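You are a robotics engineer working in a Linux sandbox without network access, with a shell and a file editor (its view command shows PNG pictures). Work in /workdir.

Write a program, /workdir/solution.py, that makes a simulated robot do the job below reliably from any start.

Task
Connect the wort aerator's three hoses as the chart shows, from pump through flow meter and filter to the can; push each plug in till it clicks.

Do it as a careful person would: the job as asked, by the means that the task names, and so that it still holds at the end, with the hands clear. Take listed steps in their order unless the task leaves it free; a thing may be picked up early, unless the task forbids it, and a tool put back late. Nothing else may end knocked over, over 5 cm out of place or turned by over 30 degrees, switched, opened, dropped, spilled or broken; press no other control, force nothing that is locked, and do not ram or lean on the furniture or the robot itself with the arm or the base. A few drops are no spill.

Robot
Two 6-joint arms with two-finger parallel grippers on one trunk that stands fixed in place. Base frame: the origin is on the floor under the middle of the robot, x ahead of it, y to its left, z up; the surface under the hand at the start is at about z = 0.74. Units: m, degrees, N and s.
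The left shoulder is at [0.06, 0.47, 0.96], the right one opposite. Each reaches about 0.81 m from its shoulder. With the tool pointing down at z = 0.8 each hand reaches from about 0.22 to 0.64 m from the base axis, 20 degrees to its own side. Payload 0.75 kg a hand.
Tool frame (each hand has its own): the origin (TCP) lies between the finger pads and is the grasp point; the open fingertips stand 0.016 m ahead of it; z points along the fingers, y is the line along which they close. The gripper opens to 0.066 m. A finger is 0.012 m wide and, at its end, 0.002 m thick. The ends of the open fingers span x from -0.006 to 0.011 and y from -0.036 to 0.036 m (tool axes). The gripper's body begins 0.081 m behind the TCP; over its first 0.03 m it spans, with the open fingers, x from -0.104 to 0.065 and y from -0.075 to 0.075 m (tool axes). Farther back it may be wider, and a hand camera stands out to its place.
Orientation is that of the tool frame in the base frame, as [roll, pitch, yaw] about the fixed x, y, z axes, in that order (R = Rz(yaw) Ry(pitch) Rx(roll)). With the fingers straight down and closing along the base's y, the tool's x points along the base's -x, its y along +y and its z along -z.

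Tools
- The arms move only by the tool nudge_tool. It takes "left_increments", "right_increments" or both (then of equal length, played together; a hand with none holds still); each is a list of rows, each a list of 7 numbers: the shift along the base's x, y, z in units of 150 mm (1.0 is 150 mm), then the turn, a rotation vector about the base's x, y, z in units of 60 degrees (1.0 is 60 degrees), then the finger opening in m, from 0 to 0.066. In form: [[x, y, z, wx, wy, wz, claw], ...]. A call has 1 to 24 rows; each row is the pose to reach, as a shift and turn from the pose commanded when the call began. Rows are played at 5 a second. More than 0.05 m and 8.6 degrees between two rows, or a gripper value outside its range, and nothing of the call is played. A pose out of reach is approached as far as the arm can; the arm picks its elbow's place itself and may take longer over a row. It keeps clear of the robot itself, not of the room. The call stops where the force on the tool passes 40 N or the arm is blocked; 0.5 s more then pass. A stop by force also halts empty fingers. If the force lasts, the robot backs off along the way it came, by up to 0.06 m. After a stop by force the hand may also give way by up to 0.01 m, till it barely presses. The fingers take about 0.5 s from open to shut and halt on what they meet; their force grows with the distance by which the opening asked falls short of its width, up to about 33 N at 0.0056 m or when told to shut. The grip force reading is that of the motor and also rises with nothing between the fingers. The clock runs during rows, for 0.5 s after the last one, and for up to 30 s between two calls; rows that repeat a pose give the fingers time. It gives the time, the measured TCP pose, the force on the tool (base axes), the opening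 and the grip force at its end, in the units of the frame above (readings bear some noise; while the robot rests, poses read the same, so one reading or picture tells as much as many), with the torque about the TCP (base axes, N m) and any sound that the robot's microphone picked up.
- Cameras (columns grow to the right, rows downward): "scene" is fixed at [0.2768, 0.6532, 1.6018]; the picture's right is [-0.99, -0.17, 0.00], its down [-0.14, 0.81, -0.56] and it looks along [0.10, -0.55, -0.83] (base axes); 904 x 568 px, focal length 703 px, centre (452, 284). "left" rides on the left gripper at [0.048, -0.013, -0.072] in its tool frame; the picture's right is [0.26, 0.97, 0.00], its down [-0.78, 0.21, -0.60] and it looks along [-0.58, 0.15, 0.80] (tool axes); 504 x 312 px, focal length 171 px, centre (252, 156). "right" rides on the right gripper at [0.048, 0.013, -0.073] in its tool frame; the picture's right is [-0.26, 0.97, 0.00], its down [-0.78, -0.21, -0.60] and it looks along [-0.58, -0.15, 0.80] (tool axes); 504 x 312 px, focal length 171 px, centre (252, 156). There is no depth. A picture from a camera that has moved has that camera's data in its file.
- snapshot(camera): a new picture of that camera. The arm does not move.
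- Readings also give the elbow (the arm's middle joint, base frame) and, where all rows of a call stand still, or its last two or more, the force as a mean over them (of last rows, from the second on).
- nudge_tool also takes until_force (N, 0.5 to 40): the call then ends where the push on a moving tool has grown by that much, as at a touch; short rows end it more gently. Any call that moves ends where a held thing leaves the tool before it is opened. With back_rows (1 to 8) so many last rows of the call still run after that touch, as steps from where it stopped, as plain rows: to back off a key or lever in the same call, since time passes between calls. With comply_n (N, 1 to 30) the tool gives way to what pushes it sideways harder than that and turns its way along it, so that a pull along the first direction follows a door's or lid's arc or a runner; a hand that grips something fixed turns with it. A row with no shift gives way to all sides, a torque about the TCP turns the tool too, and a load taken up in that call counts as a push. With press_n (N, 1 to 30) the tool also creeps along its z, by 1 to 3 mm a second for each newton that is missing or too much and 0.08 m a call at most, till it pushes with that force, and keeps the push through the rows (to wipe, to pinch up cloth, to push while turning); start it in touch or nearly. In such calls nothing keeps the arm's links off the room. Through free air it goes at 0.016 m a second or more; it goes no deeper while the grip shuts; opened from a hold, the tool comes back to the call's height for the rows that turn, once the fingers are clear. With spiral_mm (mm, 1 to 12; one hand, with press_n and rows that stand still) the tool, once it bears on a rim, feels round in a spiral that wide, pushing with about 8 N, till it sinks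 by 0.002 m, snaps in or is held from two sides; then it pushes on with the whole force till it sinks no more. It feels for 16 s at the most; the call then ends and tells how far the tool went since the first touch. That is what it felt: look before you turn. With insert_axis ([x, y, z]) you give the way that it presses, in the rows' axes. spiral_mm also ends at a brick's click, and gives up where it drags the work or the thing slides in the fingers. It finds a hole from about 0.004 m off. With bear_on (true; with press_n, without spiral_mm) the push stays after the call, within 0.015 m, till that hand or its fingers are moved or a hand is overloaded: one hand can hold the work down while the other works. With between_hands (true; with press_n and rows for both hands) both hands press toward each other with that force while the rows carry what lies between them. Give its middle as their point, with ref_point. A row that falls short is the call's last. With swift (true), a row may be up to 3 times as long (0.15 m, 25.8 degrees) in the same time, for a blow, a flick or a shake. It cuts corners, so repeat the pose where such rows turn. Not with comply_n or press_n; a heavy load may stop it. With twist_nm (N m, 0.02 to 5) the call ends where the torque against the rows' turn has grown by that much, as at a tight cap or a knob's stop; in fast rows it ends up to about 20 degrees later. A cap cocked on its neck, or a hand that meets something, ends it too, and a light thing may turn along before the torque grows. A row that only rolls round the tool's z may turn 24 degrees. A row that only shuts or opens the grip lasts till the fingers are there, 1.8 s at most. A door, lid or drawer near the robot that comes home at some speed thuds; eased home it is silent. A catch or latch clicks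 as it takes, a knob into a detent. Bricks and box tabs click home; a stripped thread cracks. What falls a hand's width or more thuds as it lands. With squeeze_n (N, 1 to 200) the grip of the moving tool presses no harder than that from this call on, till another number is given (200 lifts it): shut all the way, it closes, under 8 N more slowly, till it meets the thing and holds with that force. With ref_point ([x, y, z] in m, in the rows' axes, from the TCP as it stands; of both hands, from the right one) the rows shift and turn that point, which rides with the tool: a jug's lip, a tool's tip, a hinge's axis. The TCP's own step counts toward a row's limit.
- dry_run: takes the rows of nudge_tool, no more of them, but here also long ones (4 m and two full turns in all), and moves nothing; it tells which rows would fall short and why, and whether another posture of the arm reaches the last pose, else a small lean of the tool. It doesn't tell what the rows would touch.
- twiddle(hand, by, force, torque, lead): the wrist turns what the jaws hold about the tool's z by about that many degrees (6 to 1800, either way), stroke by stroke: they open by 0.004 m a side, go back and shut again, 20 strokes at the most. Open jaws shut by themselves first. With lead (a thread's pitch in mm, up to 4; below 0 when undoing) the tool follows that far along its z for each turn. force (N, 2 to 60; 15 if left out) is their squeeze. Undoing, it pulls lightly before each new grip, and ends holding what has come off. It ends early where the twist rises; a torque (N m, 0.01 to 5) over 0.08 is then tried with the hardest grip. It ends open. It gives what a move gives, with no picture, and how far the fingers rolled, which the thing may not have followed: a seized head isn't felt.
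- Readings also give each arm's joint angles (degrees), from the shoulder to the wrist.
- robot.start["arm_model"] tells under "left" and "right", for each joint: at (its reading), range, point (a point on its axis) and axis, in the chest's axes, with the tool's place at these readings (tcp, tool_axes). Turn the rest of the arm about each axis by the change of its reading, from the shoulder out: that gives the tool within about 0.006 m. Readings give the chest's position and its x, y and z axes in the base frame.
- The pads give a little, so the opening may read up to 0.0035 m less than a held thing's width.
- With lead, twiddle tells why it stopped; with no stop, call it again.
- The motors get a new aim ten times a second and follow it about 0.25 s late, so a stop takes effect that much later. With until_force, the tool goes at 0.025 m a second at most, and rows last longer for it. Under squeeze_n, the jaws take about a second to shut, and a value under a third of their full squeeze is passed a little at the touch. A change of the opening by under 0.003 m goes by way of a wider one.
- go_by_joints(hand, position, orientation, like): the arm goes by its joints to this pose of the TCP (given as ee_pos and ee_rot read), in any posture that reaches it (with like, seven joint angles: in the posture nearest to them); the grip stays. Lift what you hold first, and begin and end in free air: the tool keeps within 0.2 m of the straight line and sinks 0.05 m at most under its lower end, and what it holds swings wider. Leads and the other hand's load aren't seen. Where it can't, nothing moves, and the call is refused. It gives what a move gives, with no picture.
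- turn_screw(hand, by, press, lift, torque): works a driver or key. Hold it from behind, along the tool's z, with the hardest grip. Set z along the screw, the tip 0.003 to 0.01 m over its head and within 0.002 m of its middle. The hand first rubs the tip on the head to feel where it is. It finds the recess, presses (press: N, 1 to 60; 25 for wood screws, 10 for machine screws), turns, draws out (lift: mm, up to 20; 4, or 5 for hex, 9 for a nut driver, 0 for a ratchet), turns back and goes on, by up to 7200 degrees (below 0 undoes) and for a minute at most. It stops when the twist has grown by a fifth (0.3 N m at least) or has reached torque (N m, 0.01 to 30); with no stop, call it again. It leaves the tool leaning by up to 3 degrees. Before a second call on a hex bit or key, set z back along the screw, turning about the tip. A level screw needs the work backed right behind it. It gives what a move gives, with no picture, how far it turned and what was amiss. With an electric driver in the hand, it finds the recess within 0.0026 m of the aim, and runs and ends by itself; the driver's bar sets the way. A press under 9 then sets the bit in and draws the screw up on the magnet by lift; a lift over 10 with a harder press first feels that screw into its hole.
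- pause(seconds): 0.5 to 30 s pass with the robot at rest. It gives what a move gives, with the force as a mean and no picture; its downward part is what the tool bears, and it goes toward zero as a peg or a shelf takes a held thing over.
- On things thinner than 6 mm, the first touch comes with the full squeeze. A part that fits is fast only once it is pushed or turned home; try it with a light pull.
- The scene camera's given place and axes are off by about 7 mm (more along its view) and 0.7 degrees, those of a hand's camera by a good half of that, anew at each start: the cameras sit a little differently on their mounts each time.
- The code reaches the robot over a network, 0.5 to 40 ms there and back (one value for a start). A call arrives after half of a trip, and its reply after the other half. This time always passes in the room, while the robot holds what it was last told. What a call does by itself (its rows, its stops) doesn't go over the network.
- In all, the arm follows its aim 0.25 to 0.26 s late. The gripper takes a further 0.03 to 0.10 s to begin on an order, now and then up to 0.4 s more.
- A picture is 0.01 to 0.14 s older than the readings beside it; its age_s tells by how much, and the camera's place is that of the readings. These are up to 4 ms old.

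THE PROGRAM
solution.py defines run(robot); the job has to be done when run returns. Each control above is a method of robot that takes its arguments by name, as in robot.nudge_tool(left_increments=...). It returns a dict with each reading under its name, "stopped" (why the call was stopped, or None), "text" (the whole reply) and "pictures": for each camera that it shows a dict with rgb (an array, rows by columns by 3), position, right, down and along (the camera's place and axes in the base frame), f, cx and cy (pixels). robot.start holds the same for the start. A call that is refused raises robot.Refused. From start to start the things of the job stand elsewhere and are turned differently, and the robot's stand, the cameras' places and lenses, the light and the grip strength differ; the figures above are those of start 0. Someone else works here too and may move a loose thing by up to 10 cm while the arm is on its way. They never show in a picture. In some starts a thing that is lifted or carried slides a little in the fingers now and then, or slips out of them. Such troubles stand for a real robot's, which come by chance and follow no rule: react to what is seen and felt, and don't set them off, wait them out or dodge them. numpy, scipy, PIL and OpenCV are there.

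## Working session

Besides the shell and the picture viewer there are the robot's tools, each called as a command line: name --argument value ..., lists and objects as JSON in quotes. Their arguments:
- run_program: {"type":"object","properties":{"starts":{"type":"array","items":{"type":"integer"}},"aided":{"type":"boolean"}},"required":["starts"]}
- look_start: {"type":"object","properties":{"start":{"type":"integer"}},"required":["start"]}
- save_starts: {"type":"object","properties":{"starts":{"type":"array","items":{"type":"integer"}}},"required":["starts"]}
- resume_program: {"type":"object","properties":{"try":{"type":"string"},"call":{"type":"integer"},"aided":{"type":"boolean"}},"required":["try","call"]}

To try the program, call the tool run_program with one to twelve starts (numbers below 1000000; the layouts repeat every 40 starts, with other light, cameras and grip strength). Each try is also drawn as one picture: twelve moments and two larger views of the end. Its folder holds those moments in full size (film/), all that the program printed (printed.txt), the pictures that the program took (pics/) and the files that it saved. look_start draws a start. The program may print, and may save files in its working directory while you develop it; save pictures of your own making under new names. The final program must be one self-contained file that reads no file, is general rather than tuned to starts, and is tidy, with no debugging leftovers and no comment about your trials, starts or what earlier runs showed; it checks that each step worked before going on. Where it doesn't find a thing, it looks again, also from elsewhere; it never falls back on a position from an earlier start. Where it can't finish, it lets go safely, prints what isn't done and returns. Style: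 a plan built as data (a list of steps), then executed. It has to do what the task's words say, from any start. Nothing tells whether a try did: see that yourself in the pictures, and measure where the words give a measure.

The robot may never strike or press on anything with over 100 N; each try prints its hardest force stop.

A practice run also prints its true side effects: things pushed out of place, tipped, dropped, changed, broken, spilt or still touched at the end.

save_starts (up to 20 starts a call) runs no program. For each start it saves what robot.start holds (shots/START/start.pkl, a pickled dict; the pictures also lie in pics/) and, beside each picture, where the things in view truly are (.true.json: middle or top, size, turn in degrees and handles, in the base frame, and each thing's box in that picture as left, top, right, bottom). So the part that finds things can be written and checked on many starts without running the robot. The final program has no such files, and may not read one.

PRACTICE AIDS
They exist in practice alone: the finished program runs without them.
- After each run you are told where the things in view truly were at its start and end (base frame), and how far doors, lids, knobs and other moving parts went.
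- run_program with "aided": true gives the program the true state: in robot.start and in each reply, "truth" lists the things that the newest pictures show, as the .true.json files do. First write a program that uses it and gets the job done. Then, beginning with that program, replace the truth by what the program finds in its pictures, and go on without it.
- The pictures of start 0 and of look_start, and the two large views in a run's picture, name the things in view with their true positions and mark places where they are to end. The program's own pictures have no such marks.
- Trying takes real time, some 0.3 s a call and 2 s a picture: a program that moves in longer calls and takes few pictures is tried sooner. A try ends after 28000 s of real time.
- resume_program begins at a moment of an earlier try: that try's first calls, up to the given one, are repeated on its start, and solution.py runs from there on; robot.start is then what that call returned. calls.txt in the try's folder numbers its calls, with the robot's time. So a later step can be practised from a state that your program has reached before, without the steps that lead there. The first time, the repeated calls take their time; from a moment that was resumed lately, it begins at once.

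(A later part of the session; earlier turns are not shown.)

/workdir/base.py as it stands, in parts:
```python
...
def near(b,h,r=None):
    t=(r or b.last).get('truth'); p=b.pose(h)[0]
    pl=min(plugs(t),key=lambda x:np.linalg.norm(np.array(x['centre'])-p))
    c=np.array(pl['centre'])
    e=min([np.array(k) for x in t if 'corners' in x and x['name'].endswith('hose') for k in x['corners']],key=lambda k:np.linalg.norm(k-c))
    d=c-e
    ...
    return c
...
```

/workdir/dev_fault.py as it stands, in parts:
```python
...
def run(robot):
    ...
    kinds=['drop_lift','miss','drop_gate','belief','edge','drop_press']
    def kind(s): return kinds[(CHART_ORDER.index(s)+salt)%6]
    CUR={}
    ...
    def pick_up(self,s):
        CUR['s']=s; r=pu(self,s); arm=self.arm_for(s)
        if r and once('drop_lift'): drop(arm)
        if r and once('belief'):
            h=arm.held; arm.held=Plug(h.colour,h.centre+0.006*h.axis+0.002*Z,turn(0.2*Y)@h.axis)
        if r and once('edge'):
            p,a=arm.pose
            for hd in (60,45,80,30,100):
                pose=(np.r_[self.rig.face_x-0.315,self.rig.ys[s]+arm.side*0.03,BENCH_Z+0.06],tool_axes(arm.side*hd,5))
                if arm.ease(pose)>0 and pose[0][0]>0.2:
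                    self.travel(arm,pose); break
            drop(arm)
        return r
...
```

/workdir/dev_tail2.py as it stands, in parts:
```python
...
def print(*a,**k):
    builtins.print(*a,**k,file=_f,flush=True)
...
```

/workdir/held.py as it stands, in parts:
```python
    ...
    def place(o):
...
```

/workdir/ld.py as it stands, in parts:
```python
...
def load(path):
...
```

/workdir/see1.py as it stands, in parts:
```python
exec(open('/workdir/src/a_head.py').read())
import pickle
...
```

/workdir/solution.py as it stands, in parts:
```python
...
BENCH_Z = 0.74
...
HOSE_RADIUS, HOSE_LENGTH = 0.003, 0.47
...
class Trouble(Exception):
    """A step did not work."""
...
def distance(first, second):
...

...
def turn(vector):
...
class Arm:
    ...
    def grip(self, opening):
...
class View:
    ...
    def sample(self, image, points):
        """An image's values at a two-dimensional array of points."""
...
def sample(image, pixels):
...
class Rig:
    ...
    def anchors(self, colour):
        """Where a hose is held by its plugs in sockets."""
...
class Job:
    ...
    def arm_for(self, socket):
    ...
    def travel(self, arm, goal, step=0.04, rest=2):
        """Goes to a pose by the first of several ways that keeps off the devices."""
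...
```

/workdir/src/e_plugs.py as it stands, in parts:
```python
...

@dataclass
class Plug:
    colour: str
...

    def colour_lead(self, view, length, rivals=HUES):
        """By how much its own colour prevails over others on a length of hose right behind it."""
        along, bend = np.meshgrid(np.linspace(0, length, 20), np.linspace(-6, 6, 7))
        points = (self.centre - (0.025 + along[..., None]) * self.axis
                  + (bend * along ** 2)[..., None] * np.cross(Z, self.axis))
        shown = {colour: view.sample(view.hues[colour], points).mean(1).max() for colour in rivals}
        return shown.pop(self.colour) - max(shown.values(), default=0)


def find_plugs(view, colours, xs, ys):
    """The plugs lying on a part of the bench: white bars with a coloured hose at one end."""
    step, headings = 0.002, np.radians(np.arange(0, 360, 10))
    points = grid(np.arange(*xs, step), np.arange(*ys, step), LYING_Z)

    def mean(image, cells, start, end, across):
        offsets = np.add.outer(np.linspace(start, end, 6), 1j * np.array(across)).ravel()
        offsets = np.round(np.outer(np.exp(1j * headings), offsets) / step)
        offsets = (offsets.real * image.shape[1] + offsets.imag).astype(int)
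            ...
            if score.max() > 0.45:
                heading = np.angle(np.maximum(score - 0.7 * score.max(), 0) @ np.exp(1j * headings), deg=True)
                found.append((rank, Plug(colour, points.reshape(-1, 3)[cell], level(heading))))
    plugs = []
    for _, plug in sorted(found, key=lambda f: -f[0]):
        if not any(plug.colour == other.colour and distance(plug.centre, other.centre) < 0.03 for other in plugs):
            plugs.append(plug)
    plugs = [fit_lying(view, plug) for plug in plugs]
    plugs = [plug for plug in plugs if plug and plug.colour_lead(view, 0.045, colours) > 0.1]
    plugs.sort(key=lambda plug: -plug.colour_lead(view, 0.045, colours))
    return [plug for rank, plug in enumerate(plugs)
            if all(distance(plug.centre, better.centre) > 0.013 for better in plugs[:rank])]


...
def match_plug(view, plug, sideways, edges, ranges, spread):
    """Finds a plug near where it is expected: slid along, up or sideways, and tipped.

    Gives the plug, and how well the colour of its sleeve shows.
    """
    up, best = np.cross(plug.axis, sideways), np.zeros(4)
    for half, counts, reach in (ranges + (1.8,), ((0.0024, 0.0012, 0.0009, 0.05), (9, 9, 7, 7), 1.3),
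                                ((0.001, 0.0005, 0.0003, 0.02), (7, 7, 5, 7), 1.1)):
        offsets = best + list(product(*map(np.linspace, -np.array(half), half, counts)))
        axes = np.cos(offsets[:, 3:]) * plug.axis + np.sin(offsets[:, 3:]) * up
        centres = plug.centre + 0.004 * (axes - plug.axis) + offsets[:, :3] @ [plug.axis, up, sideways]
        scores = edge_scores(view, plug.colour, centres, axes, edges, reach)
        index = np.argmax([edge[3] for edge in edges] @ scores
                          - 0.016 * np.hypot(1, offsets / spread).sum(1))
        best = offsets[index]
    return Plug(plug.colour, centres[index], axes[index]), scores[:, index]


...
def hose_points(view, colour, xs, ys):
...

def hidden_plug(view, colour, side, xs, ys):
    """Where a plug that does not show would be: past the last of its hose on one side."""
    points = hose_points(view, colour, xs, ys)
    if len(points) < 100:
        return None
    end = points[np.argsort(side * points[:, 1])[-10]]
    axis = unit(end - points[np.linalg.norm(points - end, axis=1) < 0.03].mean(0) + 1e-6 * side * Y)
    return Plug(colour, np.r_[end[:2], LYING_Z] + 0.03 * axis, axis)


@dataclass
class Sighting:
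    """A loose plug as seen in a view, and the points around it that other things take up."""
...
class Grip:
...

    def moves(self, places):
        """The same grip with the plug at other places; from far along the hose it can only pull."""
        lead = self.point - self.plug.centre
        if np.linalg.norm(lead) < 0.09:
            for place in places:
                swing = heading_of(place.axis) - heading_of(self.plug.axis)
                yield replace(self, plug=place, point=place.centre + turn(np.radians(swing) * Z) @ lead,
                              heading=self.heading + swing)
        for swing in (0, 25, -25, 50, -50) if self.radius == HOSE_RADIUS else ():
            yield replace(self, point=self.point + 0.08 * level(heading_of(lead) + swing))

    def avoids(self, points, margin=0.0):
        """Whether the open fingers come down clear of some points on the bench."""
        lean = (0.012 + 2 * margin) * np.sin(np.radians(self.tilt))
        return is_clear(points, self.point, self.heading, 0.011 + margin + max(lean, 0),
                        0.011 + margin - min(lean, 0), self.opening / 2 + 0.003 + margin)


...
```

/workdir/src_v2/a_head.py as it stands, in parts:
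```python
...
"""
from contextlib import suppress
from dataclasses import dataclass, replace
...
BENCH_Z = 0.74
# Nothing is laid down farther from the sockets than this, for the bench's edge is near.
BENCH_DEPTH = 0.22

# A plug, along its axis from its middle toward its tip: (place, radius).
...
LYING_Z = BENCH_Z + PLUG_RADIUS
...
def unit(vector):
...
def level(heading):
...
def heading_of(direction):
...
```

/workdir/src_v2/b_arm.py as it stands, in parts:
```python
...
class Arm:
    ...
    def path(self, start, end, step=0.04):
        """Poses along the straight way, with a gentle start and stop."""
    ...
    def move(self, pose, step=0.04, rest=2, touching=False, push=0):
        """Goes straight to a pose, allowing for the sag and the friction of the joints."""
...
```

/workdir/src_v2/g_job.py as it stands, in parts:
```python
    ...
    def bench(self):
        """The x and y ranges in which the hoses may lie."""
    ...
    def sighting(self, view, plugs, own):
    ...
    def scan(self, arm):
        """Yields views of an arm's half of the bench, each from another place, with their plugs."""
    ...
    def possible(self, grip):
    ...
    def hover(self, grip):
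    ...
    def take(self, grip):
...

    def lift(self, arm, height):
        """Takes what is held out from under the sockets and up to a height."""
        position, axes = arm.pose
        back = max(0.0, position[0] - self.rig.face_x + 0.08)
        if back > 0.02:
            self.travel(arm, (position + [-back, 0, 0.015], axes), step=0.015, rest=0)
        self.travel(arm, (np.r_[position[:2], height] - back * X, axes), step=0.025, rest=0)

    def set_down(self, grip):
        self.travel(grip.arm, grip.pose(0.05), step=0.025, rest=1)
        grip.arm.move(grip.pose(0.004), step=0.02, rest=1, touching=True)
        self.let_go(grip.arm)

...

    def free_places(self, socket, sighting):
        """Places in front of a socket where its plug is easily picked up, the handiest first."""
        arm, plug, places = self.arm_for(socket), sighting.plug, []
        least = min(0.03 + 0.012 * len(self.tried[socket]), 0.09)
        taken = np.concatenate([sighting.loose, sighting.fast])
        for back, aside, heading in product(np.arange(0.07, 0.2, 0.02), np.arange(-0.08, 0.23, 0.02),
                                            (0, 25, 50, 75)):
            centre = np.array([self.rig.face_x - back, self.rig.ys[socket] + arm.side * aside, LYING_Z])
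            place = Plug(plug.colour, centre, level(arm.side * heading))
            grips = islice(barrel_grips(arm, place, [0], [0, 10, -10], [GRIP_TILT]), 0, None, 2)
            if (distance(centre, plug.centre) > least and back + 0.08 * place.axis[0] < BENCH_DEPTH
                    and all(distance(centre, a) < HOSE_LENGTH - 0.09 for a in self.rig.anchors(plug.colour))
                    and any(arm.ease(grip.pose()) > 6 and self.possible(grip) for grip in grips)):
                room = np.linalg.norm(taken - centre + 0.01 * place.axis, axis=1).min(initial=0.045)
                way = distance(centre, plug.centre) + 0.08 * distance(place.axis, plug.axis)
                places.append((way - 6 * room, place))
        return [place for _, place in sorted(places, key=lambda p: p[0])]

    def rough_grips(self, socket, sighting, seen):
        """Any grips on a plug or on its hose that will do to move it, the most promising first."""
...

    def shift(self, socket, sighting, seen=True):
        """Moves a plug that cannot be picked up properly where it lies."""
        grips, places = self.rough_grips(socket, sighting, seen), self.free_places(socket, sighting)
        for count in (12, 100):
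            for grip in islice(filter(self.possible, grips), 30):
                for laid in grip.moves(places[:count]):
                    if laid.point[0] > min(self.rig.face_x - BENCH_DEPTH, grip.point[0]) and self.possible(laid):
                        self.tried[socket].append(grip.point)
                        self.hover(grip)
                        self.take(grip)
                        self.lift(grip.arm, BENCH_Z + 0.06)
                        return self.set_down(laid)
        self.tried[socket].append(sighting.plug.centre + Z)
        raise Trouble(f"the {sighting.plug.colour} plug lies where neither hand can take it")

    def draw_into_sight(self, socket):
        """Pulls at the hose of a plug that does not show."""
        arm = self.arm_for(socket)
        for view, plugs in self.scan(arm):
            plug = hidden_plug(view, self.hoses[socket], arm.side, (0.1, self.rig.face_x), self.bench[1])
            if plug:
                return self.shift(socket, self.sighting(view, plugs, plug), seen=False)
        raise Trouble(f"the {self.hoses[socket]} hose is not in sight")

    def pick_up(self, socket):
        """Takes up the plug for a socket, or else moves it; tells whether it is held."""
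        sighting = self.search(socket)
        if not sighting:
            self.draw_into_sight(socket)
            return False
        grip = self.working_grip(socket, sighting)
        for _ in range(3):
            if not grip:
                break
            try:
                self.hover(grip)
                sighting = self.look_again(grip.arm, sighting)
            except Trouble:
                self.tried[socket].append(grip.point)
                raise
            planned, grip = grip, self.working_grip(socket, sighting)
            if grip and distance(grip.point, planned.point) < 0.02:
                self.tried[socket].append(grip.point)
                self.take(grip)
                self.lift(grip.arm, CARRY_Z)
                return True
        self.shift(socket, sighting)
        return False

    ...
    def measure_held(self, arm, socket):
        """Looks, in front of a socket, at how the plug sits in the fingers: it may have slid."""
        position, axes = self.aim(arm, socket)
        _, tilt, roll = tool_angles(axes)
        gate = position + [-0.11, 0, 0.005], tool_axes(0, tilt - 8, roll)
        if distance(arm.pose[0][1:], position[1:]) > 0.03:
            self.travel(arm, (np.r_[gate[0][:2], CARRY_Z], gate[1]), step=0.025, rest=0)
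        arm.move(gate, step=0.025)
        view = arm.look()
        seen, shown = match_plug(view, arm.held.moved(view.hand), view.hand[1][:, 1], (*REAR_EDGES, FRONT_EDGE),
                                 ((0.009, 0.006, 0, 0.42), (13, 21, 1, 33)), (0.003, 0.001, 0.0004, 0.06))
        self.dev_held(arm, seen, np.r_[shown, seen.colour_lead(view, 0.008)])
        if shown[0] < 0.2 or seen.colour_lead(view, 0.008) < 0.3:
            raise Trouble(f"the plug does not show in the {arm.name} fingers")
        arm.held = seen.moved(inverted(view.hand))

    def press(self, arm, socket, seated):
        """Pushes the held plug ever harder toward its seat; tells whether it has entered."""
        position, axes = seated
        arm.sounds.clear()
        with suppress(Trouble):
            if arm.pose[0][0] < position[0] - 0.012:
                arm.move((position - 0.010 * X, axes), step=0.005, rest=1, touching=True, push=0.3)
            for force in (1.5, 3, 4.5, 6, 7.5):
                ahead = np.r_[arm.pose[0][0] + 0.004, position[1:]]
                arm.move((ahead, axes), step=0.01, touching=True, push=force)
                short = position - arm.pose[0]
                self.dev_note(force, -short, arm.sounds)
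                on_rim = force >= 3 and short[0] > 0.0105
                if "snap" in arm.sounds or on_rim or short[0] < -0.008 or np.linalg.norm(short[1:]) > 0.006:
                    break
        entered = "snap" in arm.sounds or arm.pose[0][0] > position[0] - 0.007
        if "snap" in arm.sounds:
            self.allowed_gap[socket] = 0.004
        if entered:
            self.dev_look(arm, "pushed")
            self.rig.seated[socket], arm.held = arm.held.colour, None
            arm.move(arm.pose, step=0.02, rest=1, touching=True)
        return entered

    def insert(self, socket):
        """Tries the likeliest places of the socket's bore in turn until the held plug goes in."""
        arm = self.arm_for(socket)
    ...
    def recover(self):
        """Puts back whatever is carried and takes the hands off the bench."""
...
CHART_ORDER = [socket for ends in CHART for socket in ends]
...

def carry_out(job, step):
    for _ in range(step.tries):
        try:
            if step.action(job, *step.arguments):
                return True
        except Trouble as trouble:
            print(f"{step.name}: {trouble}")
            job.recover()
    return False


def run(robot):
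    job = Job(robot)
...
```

```bash
cd /workdir && python - <<'EOF'
def sub(p,pairs):
    s=open(p).read()
    for a,b in pairs:
        if isinstance(a,tuple): a=s[s.index(a[0]):s.index(a[1])]
        assert s.count(a)==1,(p,a,s.count(a))
        s=s.replace(a,b)
    open(p,'w').write(s)
sub('src/e_plugs.py',[(('    def colour_lead','def find_plugs'),'''    def tail_shows(self, view, colour, length):
        """How well a colour shows on a length of hose right behind the plug."""
        points = self.centre - np.linspace(0.025, 0.025 + length, 12)[None, :, None] * self.axis
        return view.sample(view.hues[colour], points).mean()

    def colour_lead(self, view, colours):
        """By how much its own colour prevails behind it. Hoses that run on past it count little."""
        fan = np.array([level(heading_of(self.axis) + swing) for swing in np.linspace(-80, 80, 61)])
        around = self.centre - 0.025 * self.axis + np.linspace(0.015, 0.035, 5)[:, None, None] * fan
        shown = {colour: self.tail_shows(view, colour, 0.018)
                 * (1 - 0.75 * view.sample(view.hues[colour], around).max(1).mean())
                 for colour in colours}
        return shown.pop(self.colour) - max(shown.values(), default=0)


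'''),
('plug.colour_lead(view, 0.045, colours) > 0.1','plug.colour_lead(view, colours) > 0.1'),
('-plug.colour_lead(view, 0.045, colours)','-plug.colour_lead(view, colours)'),
('Gives the plug, and how well the colour of its sleeve shows.','Gives the plug, and how well each of the edges shows.'),
(('def hidden_plug','@dataclass\nclass Sighting'),'''def hidden_plug(view, colour, side, xs, ys):
    """Where an unseen plug would be: past the bench's edge if its hose gets there, else to one side."""
    points = hose_points(view, colour, xs, ys)
    if len(points) < 100:
        return None
    end = points[np.argsort(side * points[:, 1] + (points[:, 0] < xs[0] + 0.01))[-5]]
    nearby = points[np.linalg.norm(points - end, axis=1) < 0.03]
    axis = unit(end - nearby.mean(0) + 1e-6 * side * Y)
    return Plug(colour, np.r_[end[:2], LYING_Z] + 0.03 * axis, axis)


''')])
sub('src/a_head.py',[('''# Nothing is laid down farther from the sockets than this, for the bench's edge is near.
BENCH_DEPTH = 0.22
''','''# From the sockets toward the robot: how far the bench goes, and how far things are safe on it.
BENCH_DEPTH, SAFE_DEPTH = 0.26, 0.22
''')])
sub('src/g_job.py',[
(('    def lift(self','    def set_down'),'''    def lift(self, arm, height):
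        """Takes what is held away from the sockets and the bench's edge, and up to a height."""
        position, axes = arm.pose
        x = np.clip(position[0], self.rig.face_x - SAFE_DEPTH + 0.03, self.rig.face_x - 0.08)
        if abs(x - position[0]) > 0.02:
            rise = 0.015 if x < position[0] else 0.03
            self.travel(arm, (np.r_[x, position[1], position[2] + rise], axes), step=0.015, rest=0)
        self.travel(arm, (np.r_[x, position[1], height], axes), step=0.025, rest=0)

'''),
('''    def free_places(self, socket, sighting):''','''    def free_places(self, socket, sighting, least):'''),
('''        least = min(0.03 + 0.012 * len(self.tried[socket]), 0.09)
''',''),
('back + 0.08 * place.axis[0] < BENCH_DEPTH','back + 0.08 * place.axis[0] < SAFE_DEPTH'),
('''        grips, places = self.rough_grips(socket, sighting, seen), self.free_places(socket, sighting)
''','''        least = min(0.03 + 0.012 * len(self.tried[socket]), 0.09) if seen else 0.15
        grips, places = self.rough_grips(socket, sighting, seen), self.free_places(socket, sighting, least)
'''),
('min(self.rig.face_x - BENCH_DEPTH, grip.point[0])','min(self.rig.face_x - SAFE_DEPTH, grip.point[0])'),
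('''            plug = hidden_plug(view, self.hoses[socket], arm.side, (0.1, self.rig.face_x), self.bench[1])
''','''            xs = self.rig.face_x - BENCH_DEPTH, self.rig.face_x
            plug = hidden_plug(view, self.hoses[socket], arm.side, xs, self.bench[1])
'''),
('np.r_[shown, seen.colour_lead(view, 0.008)]','np.r_[shown, seen.tail_shows(view, seen.colour, 0.008)]'),
('seen.colour_lead(view, 0.008) < 0.3','seen.tail_shows(view, seen.colour, 0.008) < 0.5'),
('''def carry_out(job, step):
    for _ in range(step.tries):
''','''def carry_out(job, step):
    """Gives up after the step's tries, or when one and the same trouble keeps coming."""
    troubles = Counter()
    for _ in range(step.tries):
'''),
('''            job.recover()
''','''            job.recover()
            troubles[str(trouble)] += 1
            if troubles[str(trouble)] == 6:
                break
''')])
sub('src/a_head.py',[('from contextlib','from collections import Counter\nfrom contextlib')])
s=open('dev_fault.py').read()
s=s.replace("def kind(s): return kinds[(CHART_ORDER.index(s)+salt)%6]","def kind(s): i=CHART_ORDER.index(s); return 'edge' if i%2 else ['drop_lift','drop_gate','drop_press'][(i//2+salt)%3]")
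s=s.replace("self.rig.face_x-0.315,self.rig.ys[s]+arm.side*0.03","self.rig.face_x-0.30,self.rig.ys[s]+arm.side*0.06").replace("(60,45,80,30,100)","(110,100,80,60,45)")
open('dev_fault.py','w').write(s)
EOF
python t2.py | tail -3; cat src/[a-g]_*.py dev_tail2.py dev_fault.py > solution.py && python -c "import solution"
```

```text
[1.073  1.235  0.8869 1.073  1.235  0.8869 0.     0.3687]
[2.7137 3.46   2.6734 2.7137 3.46   2.6734 0.     0.6198]
[ 6.8884  5.862  14.5302  6.8884  5.862  14.5302  0.      0.6855]
```

run_program --starts '[61,63,44]' --aided true

```text
start 61: the program ran to its end; ended at 546 s after 351 calls; force stops 0; side effects: none; picture: runs/029_start61/film.png
truly, at the start (base frame, m): yellow hose middle [0.451, 0.154, 0.744]; hose plug middle [0.441, 0.416, 0.748], turned -176.0 degrees; hose plug middle [0.484, -0.106, 0.748], turned 6.0 degrees; red hose middle [0.325, 0.06, 0.744]; hose plug middle [0.316, 0.321, 0.748], turned -176.0 degrees; hose plug middle [0.356, -0.2, 0.748], turned 5.0 degrees; blue hose middle [0.436, -0.012, 0.745]; hose plug middle [0.507, 0.239, 0.748], turned 171.0 degrees; hose plug middle [0.385, -0.268, 0.748], turned -14.0 degrees
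truly, at the end (base frame, m): yellow hose middle [0.45, 0.154, 0.744]; hose plug middle [0.441, 0.416, 0.748], turned 6.0 degrees; hose plug middle [0.484, -0.106, 0.748], turned 5.0 degrees; red hose middle [0.324, 0.06, 0.744]; hose plug middle [0.316, 0.321, 0.748], turned 5.0 degrees; hose plug middle [0.356, -0.2, 0.748], turned 5.0 degrees; blue hose middle [0.338, 0.288, 0.709]; hose plug middle [0.556, 0.32, 0.79], turned 83.0 degrees; hose plug middle [0.25, 0.264, 0.502], turned -154.0 degrees
  FAULT:  drop_press pump OUT
plug into pump OUT: left the tool
  FAULT:  edge meter IN
plug into meter IN: left the tool
plug into meter IN: the blue hose is not in sight
plug into meter IN: the blue hose is not in sight
plug into meter IN: the blue hose is not in sight
plug into meter IN: the blue hose is not in sight
plug into meter IN: the blue hose is not in sight
plug into meter IN: the blue hose is not in sight
Not done: plug into meter IN; plug into meter OUT; plug into filter IN; plug into filter OUT; plug into can AIR; check pump OUT ag
END t=546 1 pics 136 cpu 58

start 63: the program ran to its end; ended at 526 s after 331 calls; force stops 0; side effects: none; picture: runs/029_start63/film.png
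truly, at the start (base frame, m): yellow hose middle [0.313, 0.227, 0.744]; hose plug middle [0.339, 0.488, 0.748], turned 11.0 degrees; hose plug middle [0.317, -0.035, 0.748], turned -177.0 degrees; red hose middle [0.521, 0.171, 0.744]; hose plug middle [0.543, 0.431, 0.748], turned 177.0 degrees; hose plug middle [0.522, -0.091, 0.748], turned -1.0 degrees; blue hose middle [0.34, 0.102, 0.744]; hose plug middle [0.38, 0.359, 0.748], turned 165.0 degrees; hose plug middle [0.348, -0.159, 0.748], turned 1.0 degrees
truly, at the end (base frame, m): yellow hose middle [0.313, 0.228, 0.744]; hose plug middle [0.339, 0.488, 0.748], turned 178.0 degrees; hose plug middle [0.317, -0.034, 0.748], turned -178.0 degrees; red hose middle [0.343, 0.315, 0.713]; hose plug middle [0.556, 0.37, 0.79], turned 89.0 degrees; hose plug middle [0.258, 0.277, 0.508], turned -117.0 degrees; blue hose middle [0.34, 0.102, 0.744]; hose plug middle [0.38, 0.359, 0.748], turned 165.0 degrees; hose plug middle [0.348, -0.159, 0.748], turned 1.0 degrees
  FAULT:  drop_lift pump OUT
plug into pump OUT: left the tool
  FAULT:  edge meter IN
plug into meter IN: left the tool
plug into meter IN: the red hose is not in sight
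plug into meter IN: the red hose is not in sight
plug into meter IN: the red hose is not in sight
plug into meter IN: the red hose is not in sight
plug into meter IN: the red hose is not in sight
plug into meter IN: the red hose is not in sight
Not done: plug into meter IN; plug into meter OUT; plug into filter IN; plug into filter OUT; plug into can AIR; check pump OUT ag
END t=526 1 pics 132 cpu 60

start 44: the program ran to its end; ended at 699 s after 471 calls; force stops 0; side effects: aer hose blue a on the floor; aer hose blue b on the floor; picture: runs/029_start44/film.png
truly, at the start (base frame, m): yellow hose middle [0.473, 0.016, 0.744]; hose plug middle [0.444, 0.274, 0.748], turned -165.0 degrees; hose plug middle [0.521, -0.241, 0.748], turned 8.0 degrees; red hose middle [0.365, -0.06, 0.744]; hose plug middle [0.293, 0.191, 0.748], turned -158.0 degrees; hose plug middle [0.429, -0.312, 0.748], turned 2.0 degrees; blue hose middle [0.39, -0.15, 0.747]; hose plug middle [0.484, 0.086, 0.748], turned 172.0 degrees; hose plug middle [0.361, -0.403, 0.748], turned -5.0 degrees
truly, at the end (base frame, m): yellow hose middle [0.336, -0.167, 0.708]; hose plug middle [0.556, -0.16, 0.79], turned -89.0 degrees; hose plug middle [0.247, -0.166, 0.499], turned 9.0 degrees; red hose middle [0.328, -0.068, 0.744]; hose plug middle [0.293, 0.189, 0.748], turned -163.0 degrees; hose plug middle [0.416, -0.307, 0.748], turned -144.0 degrees; blue hose middle [0.352, -0.246, 0.004]; funnel lid middle [0.405, 0.6, 0.752], turned -90.0 degrees
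  FAULT:  drop_gate pump OUT
plug into pump OUT: no plug shows in the socket
  FAULT:  edge meter IN
plug into meter IN: left the tool
  shift: t=229 meter IN [-195.4 -176.2] h-121 False
   ! 245.8 right pop  o0
   ! 335.8 right thud  o0
   ! 339.7 right thud, thud  o0
plug into meter OUT: the blue hose is not in sight
plug into meter OUT: the blue hose is not in sight
plug into meter OUT: the blue hose is not in sight
plug into meter OUT: the blue hose is not in sight
plug into meter OUT: the blue hose is not in sight
plug into meter OUT: the blue hose is not in sight
Not done: plug into meter OUT; plug into filter IN; plug into filter OUT; plug into can AIR; check pump OUT again; check meter IN 
END t=699 2 pics 167 cpu 52
```

```bash
cd /workdir && cat > sub.py <<'EOF'
def sub(p,pairs):
    s=open(p).read()
    for a,b in pairs:
        if isinstance(a,tuple): i=s.index(a[0]); a=s[i:s.index(a[1],i)]
        assert s.count(a)==1,(p,a,s.count(a))
        s=s.replace(a,b)
    open(p,'w').write(s)
EOF
python - <<'EOF'
from sub import sub
sub('src/e_plugs.py',[(('    def moves(self','    def avoids'),'''    def at(self, place):
        """The same grip with the plug at another place."""
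        swing = heading_of(place.axis) - heading_of(self.plug.axis)
        lead = turn(np.radians(swing) * Z) @ (self.point - self.plug.centre)
        return replace(self, plug=place, point=place.centre + lead, heading=self.heading + swing)

    def pulls(self, lengths):
        """The same grip after a pull on the hose, away from the plug."""
        away = heading_of(self.point - self.plug.centre)
        return [replace(self, point=self.point + length * level(away + swing))
                for length, swing in product(lengths, (0, 25, -25, 50, -50))]

''')])
sub('src/g_job.py',[
('''    def free_places(self, socket, sighting, least):''','''    def free_places(self, socket, sighting):'''),
('''        taken = np.concatenate([sighting.loose''','''        least = min(0.03 + 0.012 * len(self.tried[socket]), 0.09)
        taken = np.concatenate([sighting.loose'''),
(('    def shift(self','    def pick_up'),'''    def moves(self, grip, places, pulls):
        """Where a grip may put its load down: safe on the bench, and with no hose stretched."""
        moves = []
        if distance(grip.point, grip.plug.centre) < 0.09:
            moves += map(grip.at, places)
        if grip.radius == HOSE_RADIUS:
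            moves += [pulled for pulled in grip.pulls(pulls)
                      if all(distance(pulled.point, anchor) < distance(grip.point, anchor) + 0.02
                             for anchor in self.rig.anchors(grip.plug.colour))]
        nearest = min(self.rig.face_x - SAFE_DEPTH, grip.point[0])
        return (laid for laid in moves if laid.point[0] > nearest and self.possible(laid))

    def shift(self, socket, sighting, seen=True):
        """Moves a plug that cannot be picked up properly where it lies."""
        grips = self.rough_grips(socket, sighting, seen)
        places = self.free_places(socket, sighting) if seen else []
        pulls = [0.08] if seen else [0.24, 0.2, 0.16, 0.12, 0.08]
        for count in (12, 100):
            for grip in islice(filter(self.possible, grips), 30):
                for laid in self.moves(grip, places[:count], pulls):
                    self.tried[socket].append(grip.point)
                    self.hover(grip)
                    self.take(grip)
                    self.lift(grip.arm, BENCH_Z + 0.06)
                    return self.set_down(laid)
        self.tried[socket].append(sighting.plug.centre + Z)
        raise Trouble(f"the {sighting.plug.colour} plug lies where neither hand can take it")

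    def draw_into_sight(self, socket):
        """Pulls at the hose of a plug that does not show, going by the view with most of it."""
        colour, area = self.hoses[socket], ((self.rig.face_x - BENCH_DEPTH, self.rig.face_x), self.bench[1])
        looks = [look for arm in self.arms for look in islice(self.scan(arm), 1)]
        points, view, plugs = max(((hose_points(view, colour, *area), view, plugs) for view, plugs in looks),
                                  key=lambda found: len(found[0]), default=([], None, None))
        if len(points) < 100:
            raise Trouble(f"the {colour} hose is not in sight")
        plug = hidden_plug(colour, points, self.arm_for(socket).side, area[0][0])
        self.shift(socket, self.sighting(view, plugs, plug), seen=False)

''')])
sub('src/e_plugs.py',[(('def hidden_plug','@dataclass\nclass Sighting'),'''def hidden_plug(colour, hose, side, edge_x):
    """Where an unseen plug would be: past the bench's edge if its hose gets there, else to one side."""
    end = hose[np.argsort(side * hose[:, 1] + (hose[:, 0] < edge_x + 0.01))[-5]]
    nearby = hose[np.linalg.norm(hose - end, axis=1) < 0.03]
    axis = unit(end - nearby.mean(0) + 1e-6 * side * Y)
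    return Plug(colour, np.r_[end[:2], LYING_Z] + 0.03 * axis, axis)


''')])
s=open('dev_fault.py').read()
s=s.replace("'edge' if i%2 else ['drop_lift','drop_gate','drop_press'][(i//2+salt)%3]","'edge' if i%2 else None")
open('dev_fault.py','w').write(s)
EOF
cat src/[a-g]_*.py dev_tail2.py dev_fault.py > solution.py && python -c "import solution"
```

```text
(no output)
```

run_program --starts '[61,44]' --aided true

```text
start 61: the program ran to its end; ended at 1585 s after 903 calls; force stops 1, the hardest at 40 N; side effects: none; picture: runs/030_start61/film.png
truly, at the start (base frame, m): yellow hose middle [0.451, 0.154, 0.744]; hose plug middle [0.441, 0.416, 0.748], turned -176.0 degrees; hose plug middle [0.484, -0.106, 0.748], turned 6.0 degrees; red hose middle [0.325, 0.06, 0.744]; hose plug middle [0.316, 0.321, 0.748], turned -176.0 degrees; hose plug middle [0.356, -0.2, 0.748], turned 5.0 degrees; blue hose middle [0.436, -0.012, 0.745]; hose plug middle [0.507, 0.239, 0.748], turned 171.0 degrees; hose plug middle [0.385, -0.268, 0.748], turned -14.0 degrees
truly, at the end (base frame, m): yellow hose middle [0.455, 0.156, 0.744]; hose plug middle [0.443, 0.419, 0.748], turned 7.0 degrees; hose plug middle [0.484, -0.106, 0.748], turned -177.0 degrees; red hose middle [0.324, 0.059, 0.744]; hose plug middle [0.316, 0.321, 0.748], turned -177.0 degrees; blue hose middle [0.338, 0.294, 0.709]; hose plug middle [0.556, 0.32, 0.79], turned 89.0 degrees; hose plug middle [0.25, 0.278, 0.501], turned -136.0 degrees
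  FAULT:  edge meter IN
plug into meter IN: left the tool
  shift: t=177 meter IN [-286.2  -44.6] h-160 False
plug into meter IN: the left fingers shut on 0.5 mm
  shift: t=253 meter IN [-284.2  -44.5] h-160 False
plug into meter IN: the left fingers shut on 1.3 mm
  shift: t=331 meter IN [-288.9  -34.3] h-165 False
plug into meter IN: the left fingers shut on 0.2 mm
  shift: t=407 meter IN [-284.   -37.1] h-159 False
plug into meter IN: the left fingers shut on 0.2 mm
  shift: t=485 meter IN [-279.5  -38.3] h-157 False
plug into meter IN: the left fingers shut on 0.0 mm
  shift: t=562 meter IN [-289.2  -33.4] h-166 False
   ! 576.8 left None stopped in row 4 (left hand): force at 40 N o24
plug into meter IN: the left arm stopped: stopped in row 4 (left hand): the force on the tool passed its limit at 40 N (the readin
  shift: t=635 meter IN [-284.6  -35.3] h-163 False
plug into meter IN: the left fingers shut on 1.6 mm
  shift: t=711 meter IN [-278.6  -40.3] h-152 False
plug into meter IN: the left fingers shut on 0.1 mm
  shift: t=789 meter IN [-286.4  -36.1] h-161 False
plug into meter IN: the left fingers shut on 0.5 mm
  shift: t=865 meter IN [-278.6  -40.2] h-152 False
plug into meter IN: the left fingers shut on 0.0 mm
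  shift: t=941 meter IN [-278.5  -40.4] h-152 False
plug into meter IN: the left fingers shut on 0.1 mm
  shift: t=1018 meter IN [-283.8  -37.6] h-158 False
plug into meter IN: the left fingers came down on something
  shift: t=1091 meter IN [-278.5  -40.4] h-152 False
plug into meter IN: the left fingers shut on 1.3 mm
  shift: t=1174 meter IN [-281.1  -39.2] h-155 False
plug into meter IN: the left fingers shut on 1.1 mm
  shift: t=1253 meter IN [-278.2  -40.9] h-151 False
plug into meter IN: the left fingers shut on 0.0 mm
  shift: t=1332 meter IN [-281.   -39.4] h-154 False
plug into meter IN: the left fingers shut on 0.0 mm
  shift: t=1402 meter IN [-283.5  -38.4] h-156 False
plug into meter IN: the left fingers shut on 0.1 mm
  shift: t=1479 meter IN [-283.8  -37.7] h-158 False
plug into meter IN: the left fingers shut on 0.0 mm
  shift: t=1557 meter IN [-283.8  -37.6] h-158 False
plug into meter IN: the left fingers shut on 0.1 mm
Not done: plug into meter IN; plug into meter OUT; plug into filter IN; plug into filter OUT; plug into can AIR; check pump OUT ag
END t=1585 1 pics 288 cpu 137

start 44: the program ran to its end; ended at 937 s after 589 calls; force stops 1, the hardest at 40 N; side effects: none; picture: runs/030_start44/film.png
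truly, at the start (base frame, m): yellow hose middle [0.473, 0.016, 0.744]; hose plug middle [0.444, 0.274, 0.748], turned -165.0 degrees; hose plug middle [0.521, -0.241, 0.748], turned 8.0 degrees; red hose middle [0.365, -0.06, 0.744]; hose plug middle [0.293, 0.191, 0.748], turned -158.0 degrees; hose plug middle [0.429, -0.312, 0.748], turned 2.0 degrees; blue hose middle [0.39, -0.15, 0.747]; hose plug middle [0.484, 0.086, 0.748], turned 172.0 degrees; hose plug middle [0.361, -0.403, 0.748], turned -5.0 degrees
truly, at the end (base frame, m): yellow hose middle [0.45, 0.003, 0.761]; hose plug middle [0.556, 0.17, 0.79], turned 88.0 degrees; hose plug middle [0.555, -0.16, 0.79], turned -94.0 degrees; red hose middle [0.359, -0.053, 0.744]; hose plug middle [0.292, 0.2, 0.748], turned -153.0 degrees; hose plug middle [0.429, -0.306, 0.748], turned 11.0 degrees; blue hose middle [0.337, -0.235, 0.709]; hose plug middle [0.249, -0.24, 0.499], turned 176.0 degrees; hose plug middle [0.556, -0.23, 0.79], turned -89.0 degrees; funnel lid middle [0.405, 0.6, 0.752], turned -90.0 degrees
  push_on: t=114 pump OUT 0.6
   ! 127.6 left None stopped in row 4 (left hand): force at 40 N o0
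  FAULT:  edge meter IN
plug into meter IN: left the tool
  shift: t=223 meter IN [-254.8 -265.2] h-134 False
  shift: t=364 filter IN [-98.5  -8.9] h62 True
  shift: t=395 filter IN [-118.7  -84.3] h54 True
  shift: t=427 filter IN [-149.9 -150.6] h27 True
  FAULT:  edge filter IN
plug into filter IN: left the tool
  shift: t=532 filter IN [-204.  -412.8] h159 False
plug into filter IN: the right fingers shut on 0.1 mm
  shift: t=611 filter IN [-210.2 -411.3] h160 False
plug into filter IN: the right fingers shut on 0.0 mm
  shift: t=678 filter IN [-202.6 -407.8] h153 False
plug into filter IN: the blue plug lies where neither hand can take it
  shift: t=730 filter IN [-175.  -392.4] h104 False
plug into filter IN: the blue plug lies where neither hand can take it
  shift: t=781 filter IN [-194.7 -402. ] h139 False
plug into filter IN: the blue plug lies where neither hand can take it
  shift: t=832 filter IN [-207.5 -409.6] h156 False
plug into filter IN: the blue plug lies where neither hand can take it
  shift: t=883 filter IN [-206.1 -406.8] h150 False
plug into filter IN: the blue plug lies where neither hand can take it
  shift: t=934 filter IN [-189.3 -397.1] h125 False
plug into filter IN: the blue plug lies where neither hand can take it
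Not done: plug into filter IN; plug into filter OUT; plug into can AIR; check pump OUT again; check meter IN again; check meter OU
END t=937 3 pics 173 cpu 69
```

```bash
cd /workdir && head -22 runs/030_start44/dev.txt | cut -c1-260; echo; grep -n "take" runs/030_start61/dev.txt | head -12; grep -n "take" runs/030_start44/dev.txt | tail -3; python t5.py 030_start61:? | cut -c1-400
```

```text
pump OUT yellow t=53
  take t=74 left r8 [-120.   101.6] h105 t32 r0 o30 off [2.1 0.6 7.5] w 14.2
  held [0.3 0.5 0.5] pitch 1.1 [ 55  51  42  43  57 100]
  before  t=87 model [-18.   -0.1  -0.2] true [-19.  -1.   0.] tilt 90 head 0 
   f1.5 [-11.7  -2.6  -0.8]   f3 [-11.3  -2.7  -1.4]  held [ 0.3 -0.  -0.3] pitch 0.9 [ 54  52  46  43  58 100]
  before  t=99 model [-19.2  -0.4   0.9] true [-20.  -1.   2.] tilt 89 head 0 
   f1.5 [-11.6  -0.7  -0.1]   f3 [-7.8  0.3 -1.3]   f4.5 [-4.6  0.4 -1. ]   f6 [-2.9 -0.  -0.8]   f7.5 [-0.2  0.3 -1.2]  pushed  t=107 model [0.2 1.2 0.5] true [-1.  1.  1.] tilt 87 head -2 []
  gap 0.6 [53 50 57 65]
  push_on: t=114 pump OUT 0.6
   f1.5 [ 1.1 -0.2 -0.6]   f3 [ 1.5 -0.5 -1. ]   f4.5 [ 1.4 -0.4 -1.3]   ! 127.6 left None stopped in row 4 (left hand): force at 40 N o0
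  pushed  t=128 model [ 1.1  0.3 -0.9] true [0. 0. 0.] tilt 90 head 0 []
  gap -0.0 [53 50 58 64]
meter IN yellow t=134
  take t=156 right r8 [ -46.3 -402.4] h-81 t32 r6 o33 off [-0.1  0.6  1.2] w 14.4
  FAULT:  edge meter IN
plug into meter IN: left the tool
  shift: t=223 meter IN [-254.8 -265.2] h-134 False
  take t=237 right r3 [-227.1 -236.3] h-112 t10 r0 o24 off [-0.3 -1.   4.1] w 5.0
  set down [-107.4 -244.2] h-112
  take t=283 right r8 [-254.7 -321.3] h-170 t32 r0 o30 off [1.7 0.4 3.2] w 14.4
  held [ 0.6 -0.1  0. ] pitch 1.5 [ 56  53  49  45  60 100]
  before  t=300 model [-21.    0.8  -0.5] true [-21.   1.  -1.] tilt 89 head 0 

2:  take t=69 left r8 [-58.7 -84.1] h82 t32 r0 o30 off [ 1.2 -0.5  0.6] w 14.9
9:  take t=113 right r8 [-183.7 -419.8] h-90 t32 r0 o30 off [ 0.8 -0.5  1.6] w 14.5
13:  take t=194 left r3 [-209.9  -20.8] h-165 t10 r0 o24 off [1.4 0.1 1.2] w 0.5
16:  take t=270 left r3 [-227.3  -25.8] h-185 t10 r0 o24 off [ 2.7 -1.   0. ] w 1.3
19:  take t=347 left r3 [-191.8  -10.5] h-168 t10 r0 o24 off [ 0.1  0.7 -0.6] w 0.2
22:  take t=424 left r3 [-168.3   -8. ] h-180 t10 r0 o24 off [-1.2 -1.9 -0.7] w 0.2
25:  take t=501 left r3 [-144.4   -7.6] h-172 t10 r0 o24 off [-1.2 -0.3 -0.9] w 0.0
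29:  take t=577 left r3 [-250.3  -23.8] h-167 t10 r0 o24 off [11.5  1.3 14.6] w 23.9
32:  take t=651 left r3 [-226.9  -19.3] h-168 t10 r0 o24 off [ 0.8 -0.4  0.6] w 1.6
35:  take t=728 left r3 [-184.7   -8.4] h-172 t10 r0 o24 off [-1.1 -0.8 -0.7] w 0.1
38:  take t=805 left r3 [-209.6  -14.2] h-167 t10 r0 o24 off [ 0.5 -0.1  0.2] w 0.5
41:  take t=882 left r3 [-164.8   -8. ] h-180 t10 r0 o24 off [ 2.2 -0.7 -0.3] w 0.0
59:plug into filter IN: the blue plug lies where neither hand can take it
61:plug into filter IN: the blue plug lies where neither hand can take it
63:plug into filter IN: the blue plug lies where neither hand can take it
030_start61 12l 13r 14l 15lhov 16lgat 17lbef 18lpus 19lgap 20r 21rhov 22r 23r 24r 25r 26r 27r 28l 29l 30l 31l 32l 33l 34l 35r 36r 37r 38r 39r 40r 41r 42l 43l 44l 45l 46l 47l 48l 49r 50r 51r 52r 53r 54r 55r 56l 57l 58l 59l 60l 61l 62l 63r 64r 65r 66r 67r 68r 69r 70l 71l 72l 73l 74l 75l 76l 77r 78r 79r 80r 81r 82r 83r 84l 85l 86l 87l 88l 89l 90l 91r 92r 93r 94r 95r 96r 97r 98l 99l 100l 101l 102l 103
```

View /workdir/runs/030_start44/film.png

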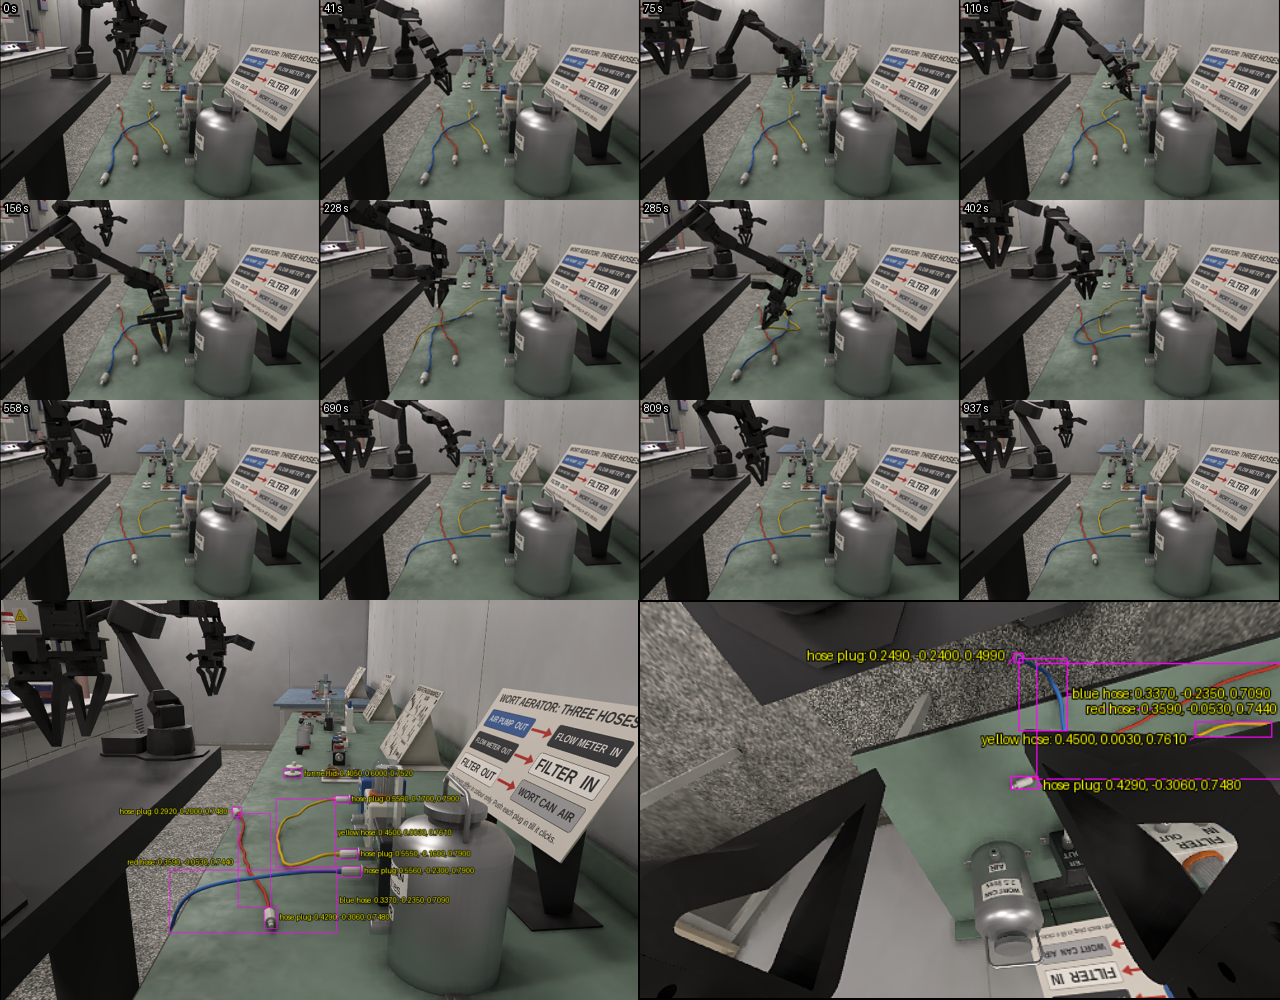

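```bash
cd /workdir && python - <<'EOF'
import pickle,numpy as np,glob
np.set_printoptions(precision=1,suppress=True,linewidth=170)
d=pickle.load(open('runs/030_start44/log.pkl','rb'))
for c in d['calls']:
    if 99<c['t']<134 and c['arm']=='left': print('%.1f'%c['t'],c['F'],'w%.1f'%(1000*c['w']),1000*c['pose'][0],'sent-read',1000*(c['sent'][0]-c['pose'][0]),c['heard'],(c['stopped'] or '')[:40])
print()
for p in sorted(glob.glob('runs/0[23][04-9]*/log.pkl')):
    d=pickle.load(open(p,'rb')); h=[(round(c['t']),c['heard']) for c in d['calls'] if c['heard']]
    if p[5:8]>='024': print(p[5:-8],len([x for x in h if 'snap' in x[1]]),[x for x in h if x[1]!='snap'])
EOF
grep -n "" runs/030_start44/calls.txt | sed -n '60,75p' | cut -c1-200; ls runs/030_start44
```

```text
99.2 [-5.4, 3.8, 2.5] w14.2 [528.5 168.1 809.7] sent-read [ 5.2  0.5 -0.7] None 
100.8 [-8.0, 5.6, 1.2] w14.1 [536.  168.9 810.9] sent-read [-0.4 -3.7 -1. ] None 
102.1 [-11.9, 6.7, 2.9] w14.2 [536.1 168.2 810.2] sent-read [9.1 0.3 0.4] None 
103.5 [-8.7, 3.3, -0.3] w14.2 [539.8 169.1 808.9] sent-read [12.   3.3  3.3] None 
104.8 [-10.8, 1.5, -0.3] w14.2 [543.1 169.2 809.2] sent-read [14.8  6.9  5.4] None 
106.1 [-17.0, 3.9, 3.1] w14.1 [544.7 168.8 809.4] sent-read [21.5 13.7  7.1] None 
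107.4 [-21.9, 6.6, -1.6] w14.1 [547.5 169.1 809. ] sent-read [27.3 18.8  9.7] None 
108.8 [1.4, -1.2, 2.0] w14.1 [547.7 169.4 809.1] sent-read [33.9 23.8 11.8] snap 
110.3 [0.5, -0.3, 0.7] w30.5 [547.7 169.4 809. ] sent-read [ 7.3 -2.6  0.9] None 
111.7 [1.8, -0.6, -5.4] w30.5 [544.6 168.9 835.6] sent-read [ 10.4  -2.1 -25.7] None 
112.6 [0.8, -0.9, -4.8] w30.5 [541.9 167.3 879.9] sent-read [ 10.4  -3.1 -27.5] None 
113.9 [3.5, -2.7, -4.2] w30.5 [520.4 171.3 858.6] sent-read [28.1 -6.7 37.5] None 
115.4 [-6.7, 4.4, 2.0] w30.5 [548.2 169.  855. ] sent-read [-22.1  -2.1  14. ] None 
116.7 [1.2, -2.1, 2.2] w30.5 [546.2 168.6 820.1] sent-read [ 9.8 -4.  33.5] None 
117.7 [-6.9, 5.9, 2.0] w30.5 [547.  166.9 821.5] sent-read [ 4.1 -1.6 -6.4] None 
118.6 [6.0, -5.3, -3.4] w30.5 [546.7 167.5 820.7] sent-read [ 8.2 -2.3 -0.9] None 
119.9 [-0.1, -1.0, 2.5] w30.5 [545.4 169.5 799.8] sent-read [ 9.7 -2.8 29.4] None 
120.8 [-6.4, 5.8, 2.2] w30.5 [547.  168.6 801.4] sent-read [ 6.3  1.3 -5.3] None 
122.3 [-7.3, 5.3, 3.8] w14.5 [547.  169.1 801.2] sent-read [10.1 -1.7 -0.1] None 
123.7 [-18.2, 9.9, 6.3] w14.4 [548.6 168.5 800.5] sent-read [ 8.5 -1.1  0.6] None 
125.0 [-27.7, 13.2, 10.3] w14.5 [549.1 168.3 800.1] sent-read [17.5  4.9  2.8] None 
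126.3 [-29.9, 12.6, 11.9] w14.5 [549.  168.4 799.9] sent-read [24.8  8.7  5.4] None 
127.6 [-3.7, 1.6, 4.3] w14.5 [548.7 168.9 800.2] sent-read [30.6 13.3  7.1] None stopped in row 4 (left hand): the force 
128.5 [-22.3, 13.9, 8.2] w14.5 [549.1 168.1 800.1] sent-read [ 3.9  1.2 -0. ] None 
130.1 [-4.9, 4.7, 2.2] w30.5 [555.2 165.6 804.1] sent-read [ 5.1  1.6 -2.2] None 
131.4 [0.5, -0.3, -4.6] w30.5 [556.7 165.6 828.6] sent-read [  3.6   1.6 -26.6] None 
132.3 [0.8, -0.4, -5.6] w30.5 [553.8 164.6 870.8] sent-read [  6.3  -0.8 -27.6] None 
133.6 [8.5, -6.9, -2.4] w30.5 [528.5 164.7 859.3] sent-read [27.8 -0.9 27.3] None 

60:60 94.3 s snapshot
61:61 96.3 s nudge_tool
62:62 97.4 s nudge_tool
63:63 98.3 s nudge_tool
64:64 99.2 s nudge_tool
65:65 99.2 s snapshot
66:66 100.8 s nudge_tool
67:67 102.1 s nudge_tool
68:68 103.5 s nudge_tool
69:69 104.8 s nudge_tool
70:70 106.1 s nudge_tool
71:71 107.4 s nudge_tool
72:72 107.4 s snapshot
73:73 108.8 s nudge_tool
74:74 110.3 s nudge_tool
75:75 111.7 s nudge_tool
calls.txt
dev.txt
film
film.png
log.pkl
pics
printed.txt
solution.pyTraceback (most recent call last):
  File "<stdin>", line 8, in <module>
KeyError: 'calls'
```

```bash
cd /workdir && python - <<'EOF'
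import pickle,numpy as np,glob
F=[]
for p in sorted(glob.glob('runs/0*/log.pkl')):
    if not '024'<=p[5:8]<='027': continue
    d=pickle.load(open(p,'rb'))
    if 'calls' not in d: continue
    C=d['calls']; h=[(round(c['t']),c['heard']) for c in C if c['heard']]
    print(p[5:-8],len([x for x in h if 'snap' in x[1]]),[x for x in h if x[1]!='snap'],end=' | ')
    F+=[(C[i-1]['F'][0],C[i]['F'][0]) for i in range(len(C)) if C[i]['heard']=='snap']
print(); print(np.percentile(F,[0,10,50,90,100],axis=0))
EOF
python - <<'EOF'
import sys; sys.path.insert(0,'/workdir')
from sub import sub
sub('/workdir/src/g_job.py',[('''        if "snap" in arm.sounds:
            self.allowed_gap[socket] = 0.004
        if entered:
''','''        if entered:
'''),('''            arm.move(arm.pose, step=0.02, rest=1, touching=True)
        return entered
''','''            arm.move(arm.pose, step=0.02, rest=1, touching=True)
        if "snap" in arm.sounds:
            self.allowed_gap[socket] = 0.004
        return entered
''')])
EOF
```

```text
025_start11 6 [] | 025_start12 6 [] | 025_start13 6 [] | 025_start2 6 [] | 025_start5 6 [] | 025_start8 6 [] | 026_start15 6 [] | 026_start16 6 [] | 026_start17 6 [] | 026_start18 6 [] | 026_start19 6 [] | 026_start45 6 [] | 026_start46 6 [] | 026_start51 6 [] | 027_start20 6 [] | 027_start21 6 [] | 027_start22 6 [] | 027_start23 6 [] | 027_start24 6 [] | 
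[[-22.5  -28.  ]
 [-19.39 -25.31]
 [-15.75 -19.3 ]
 [-13.6  -14.4 ]
 [ -5.1   -9.1 ]]
```

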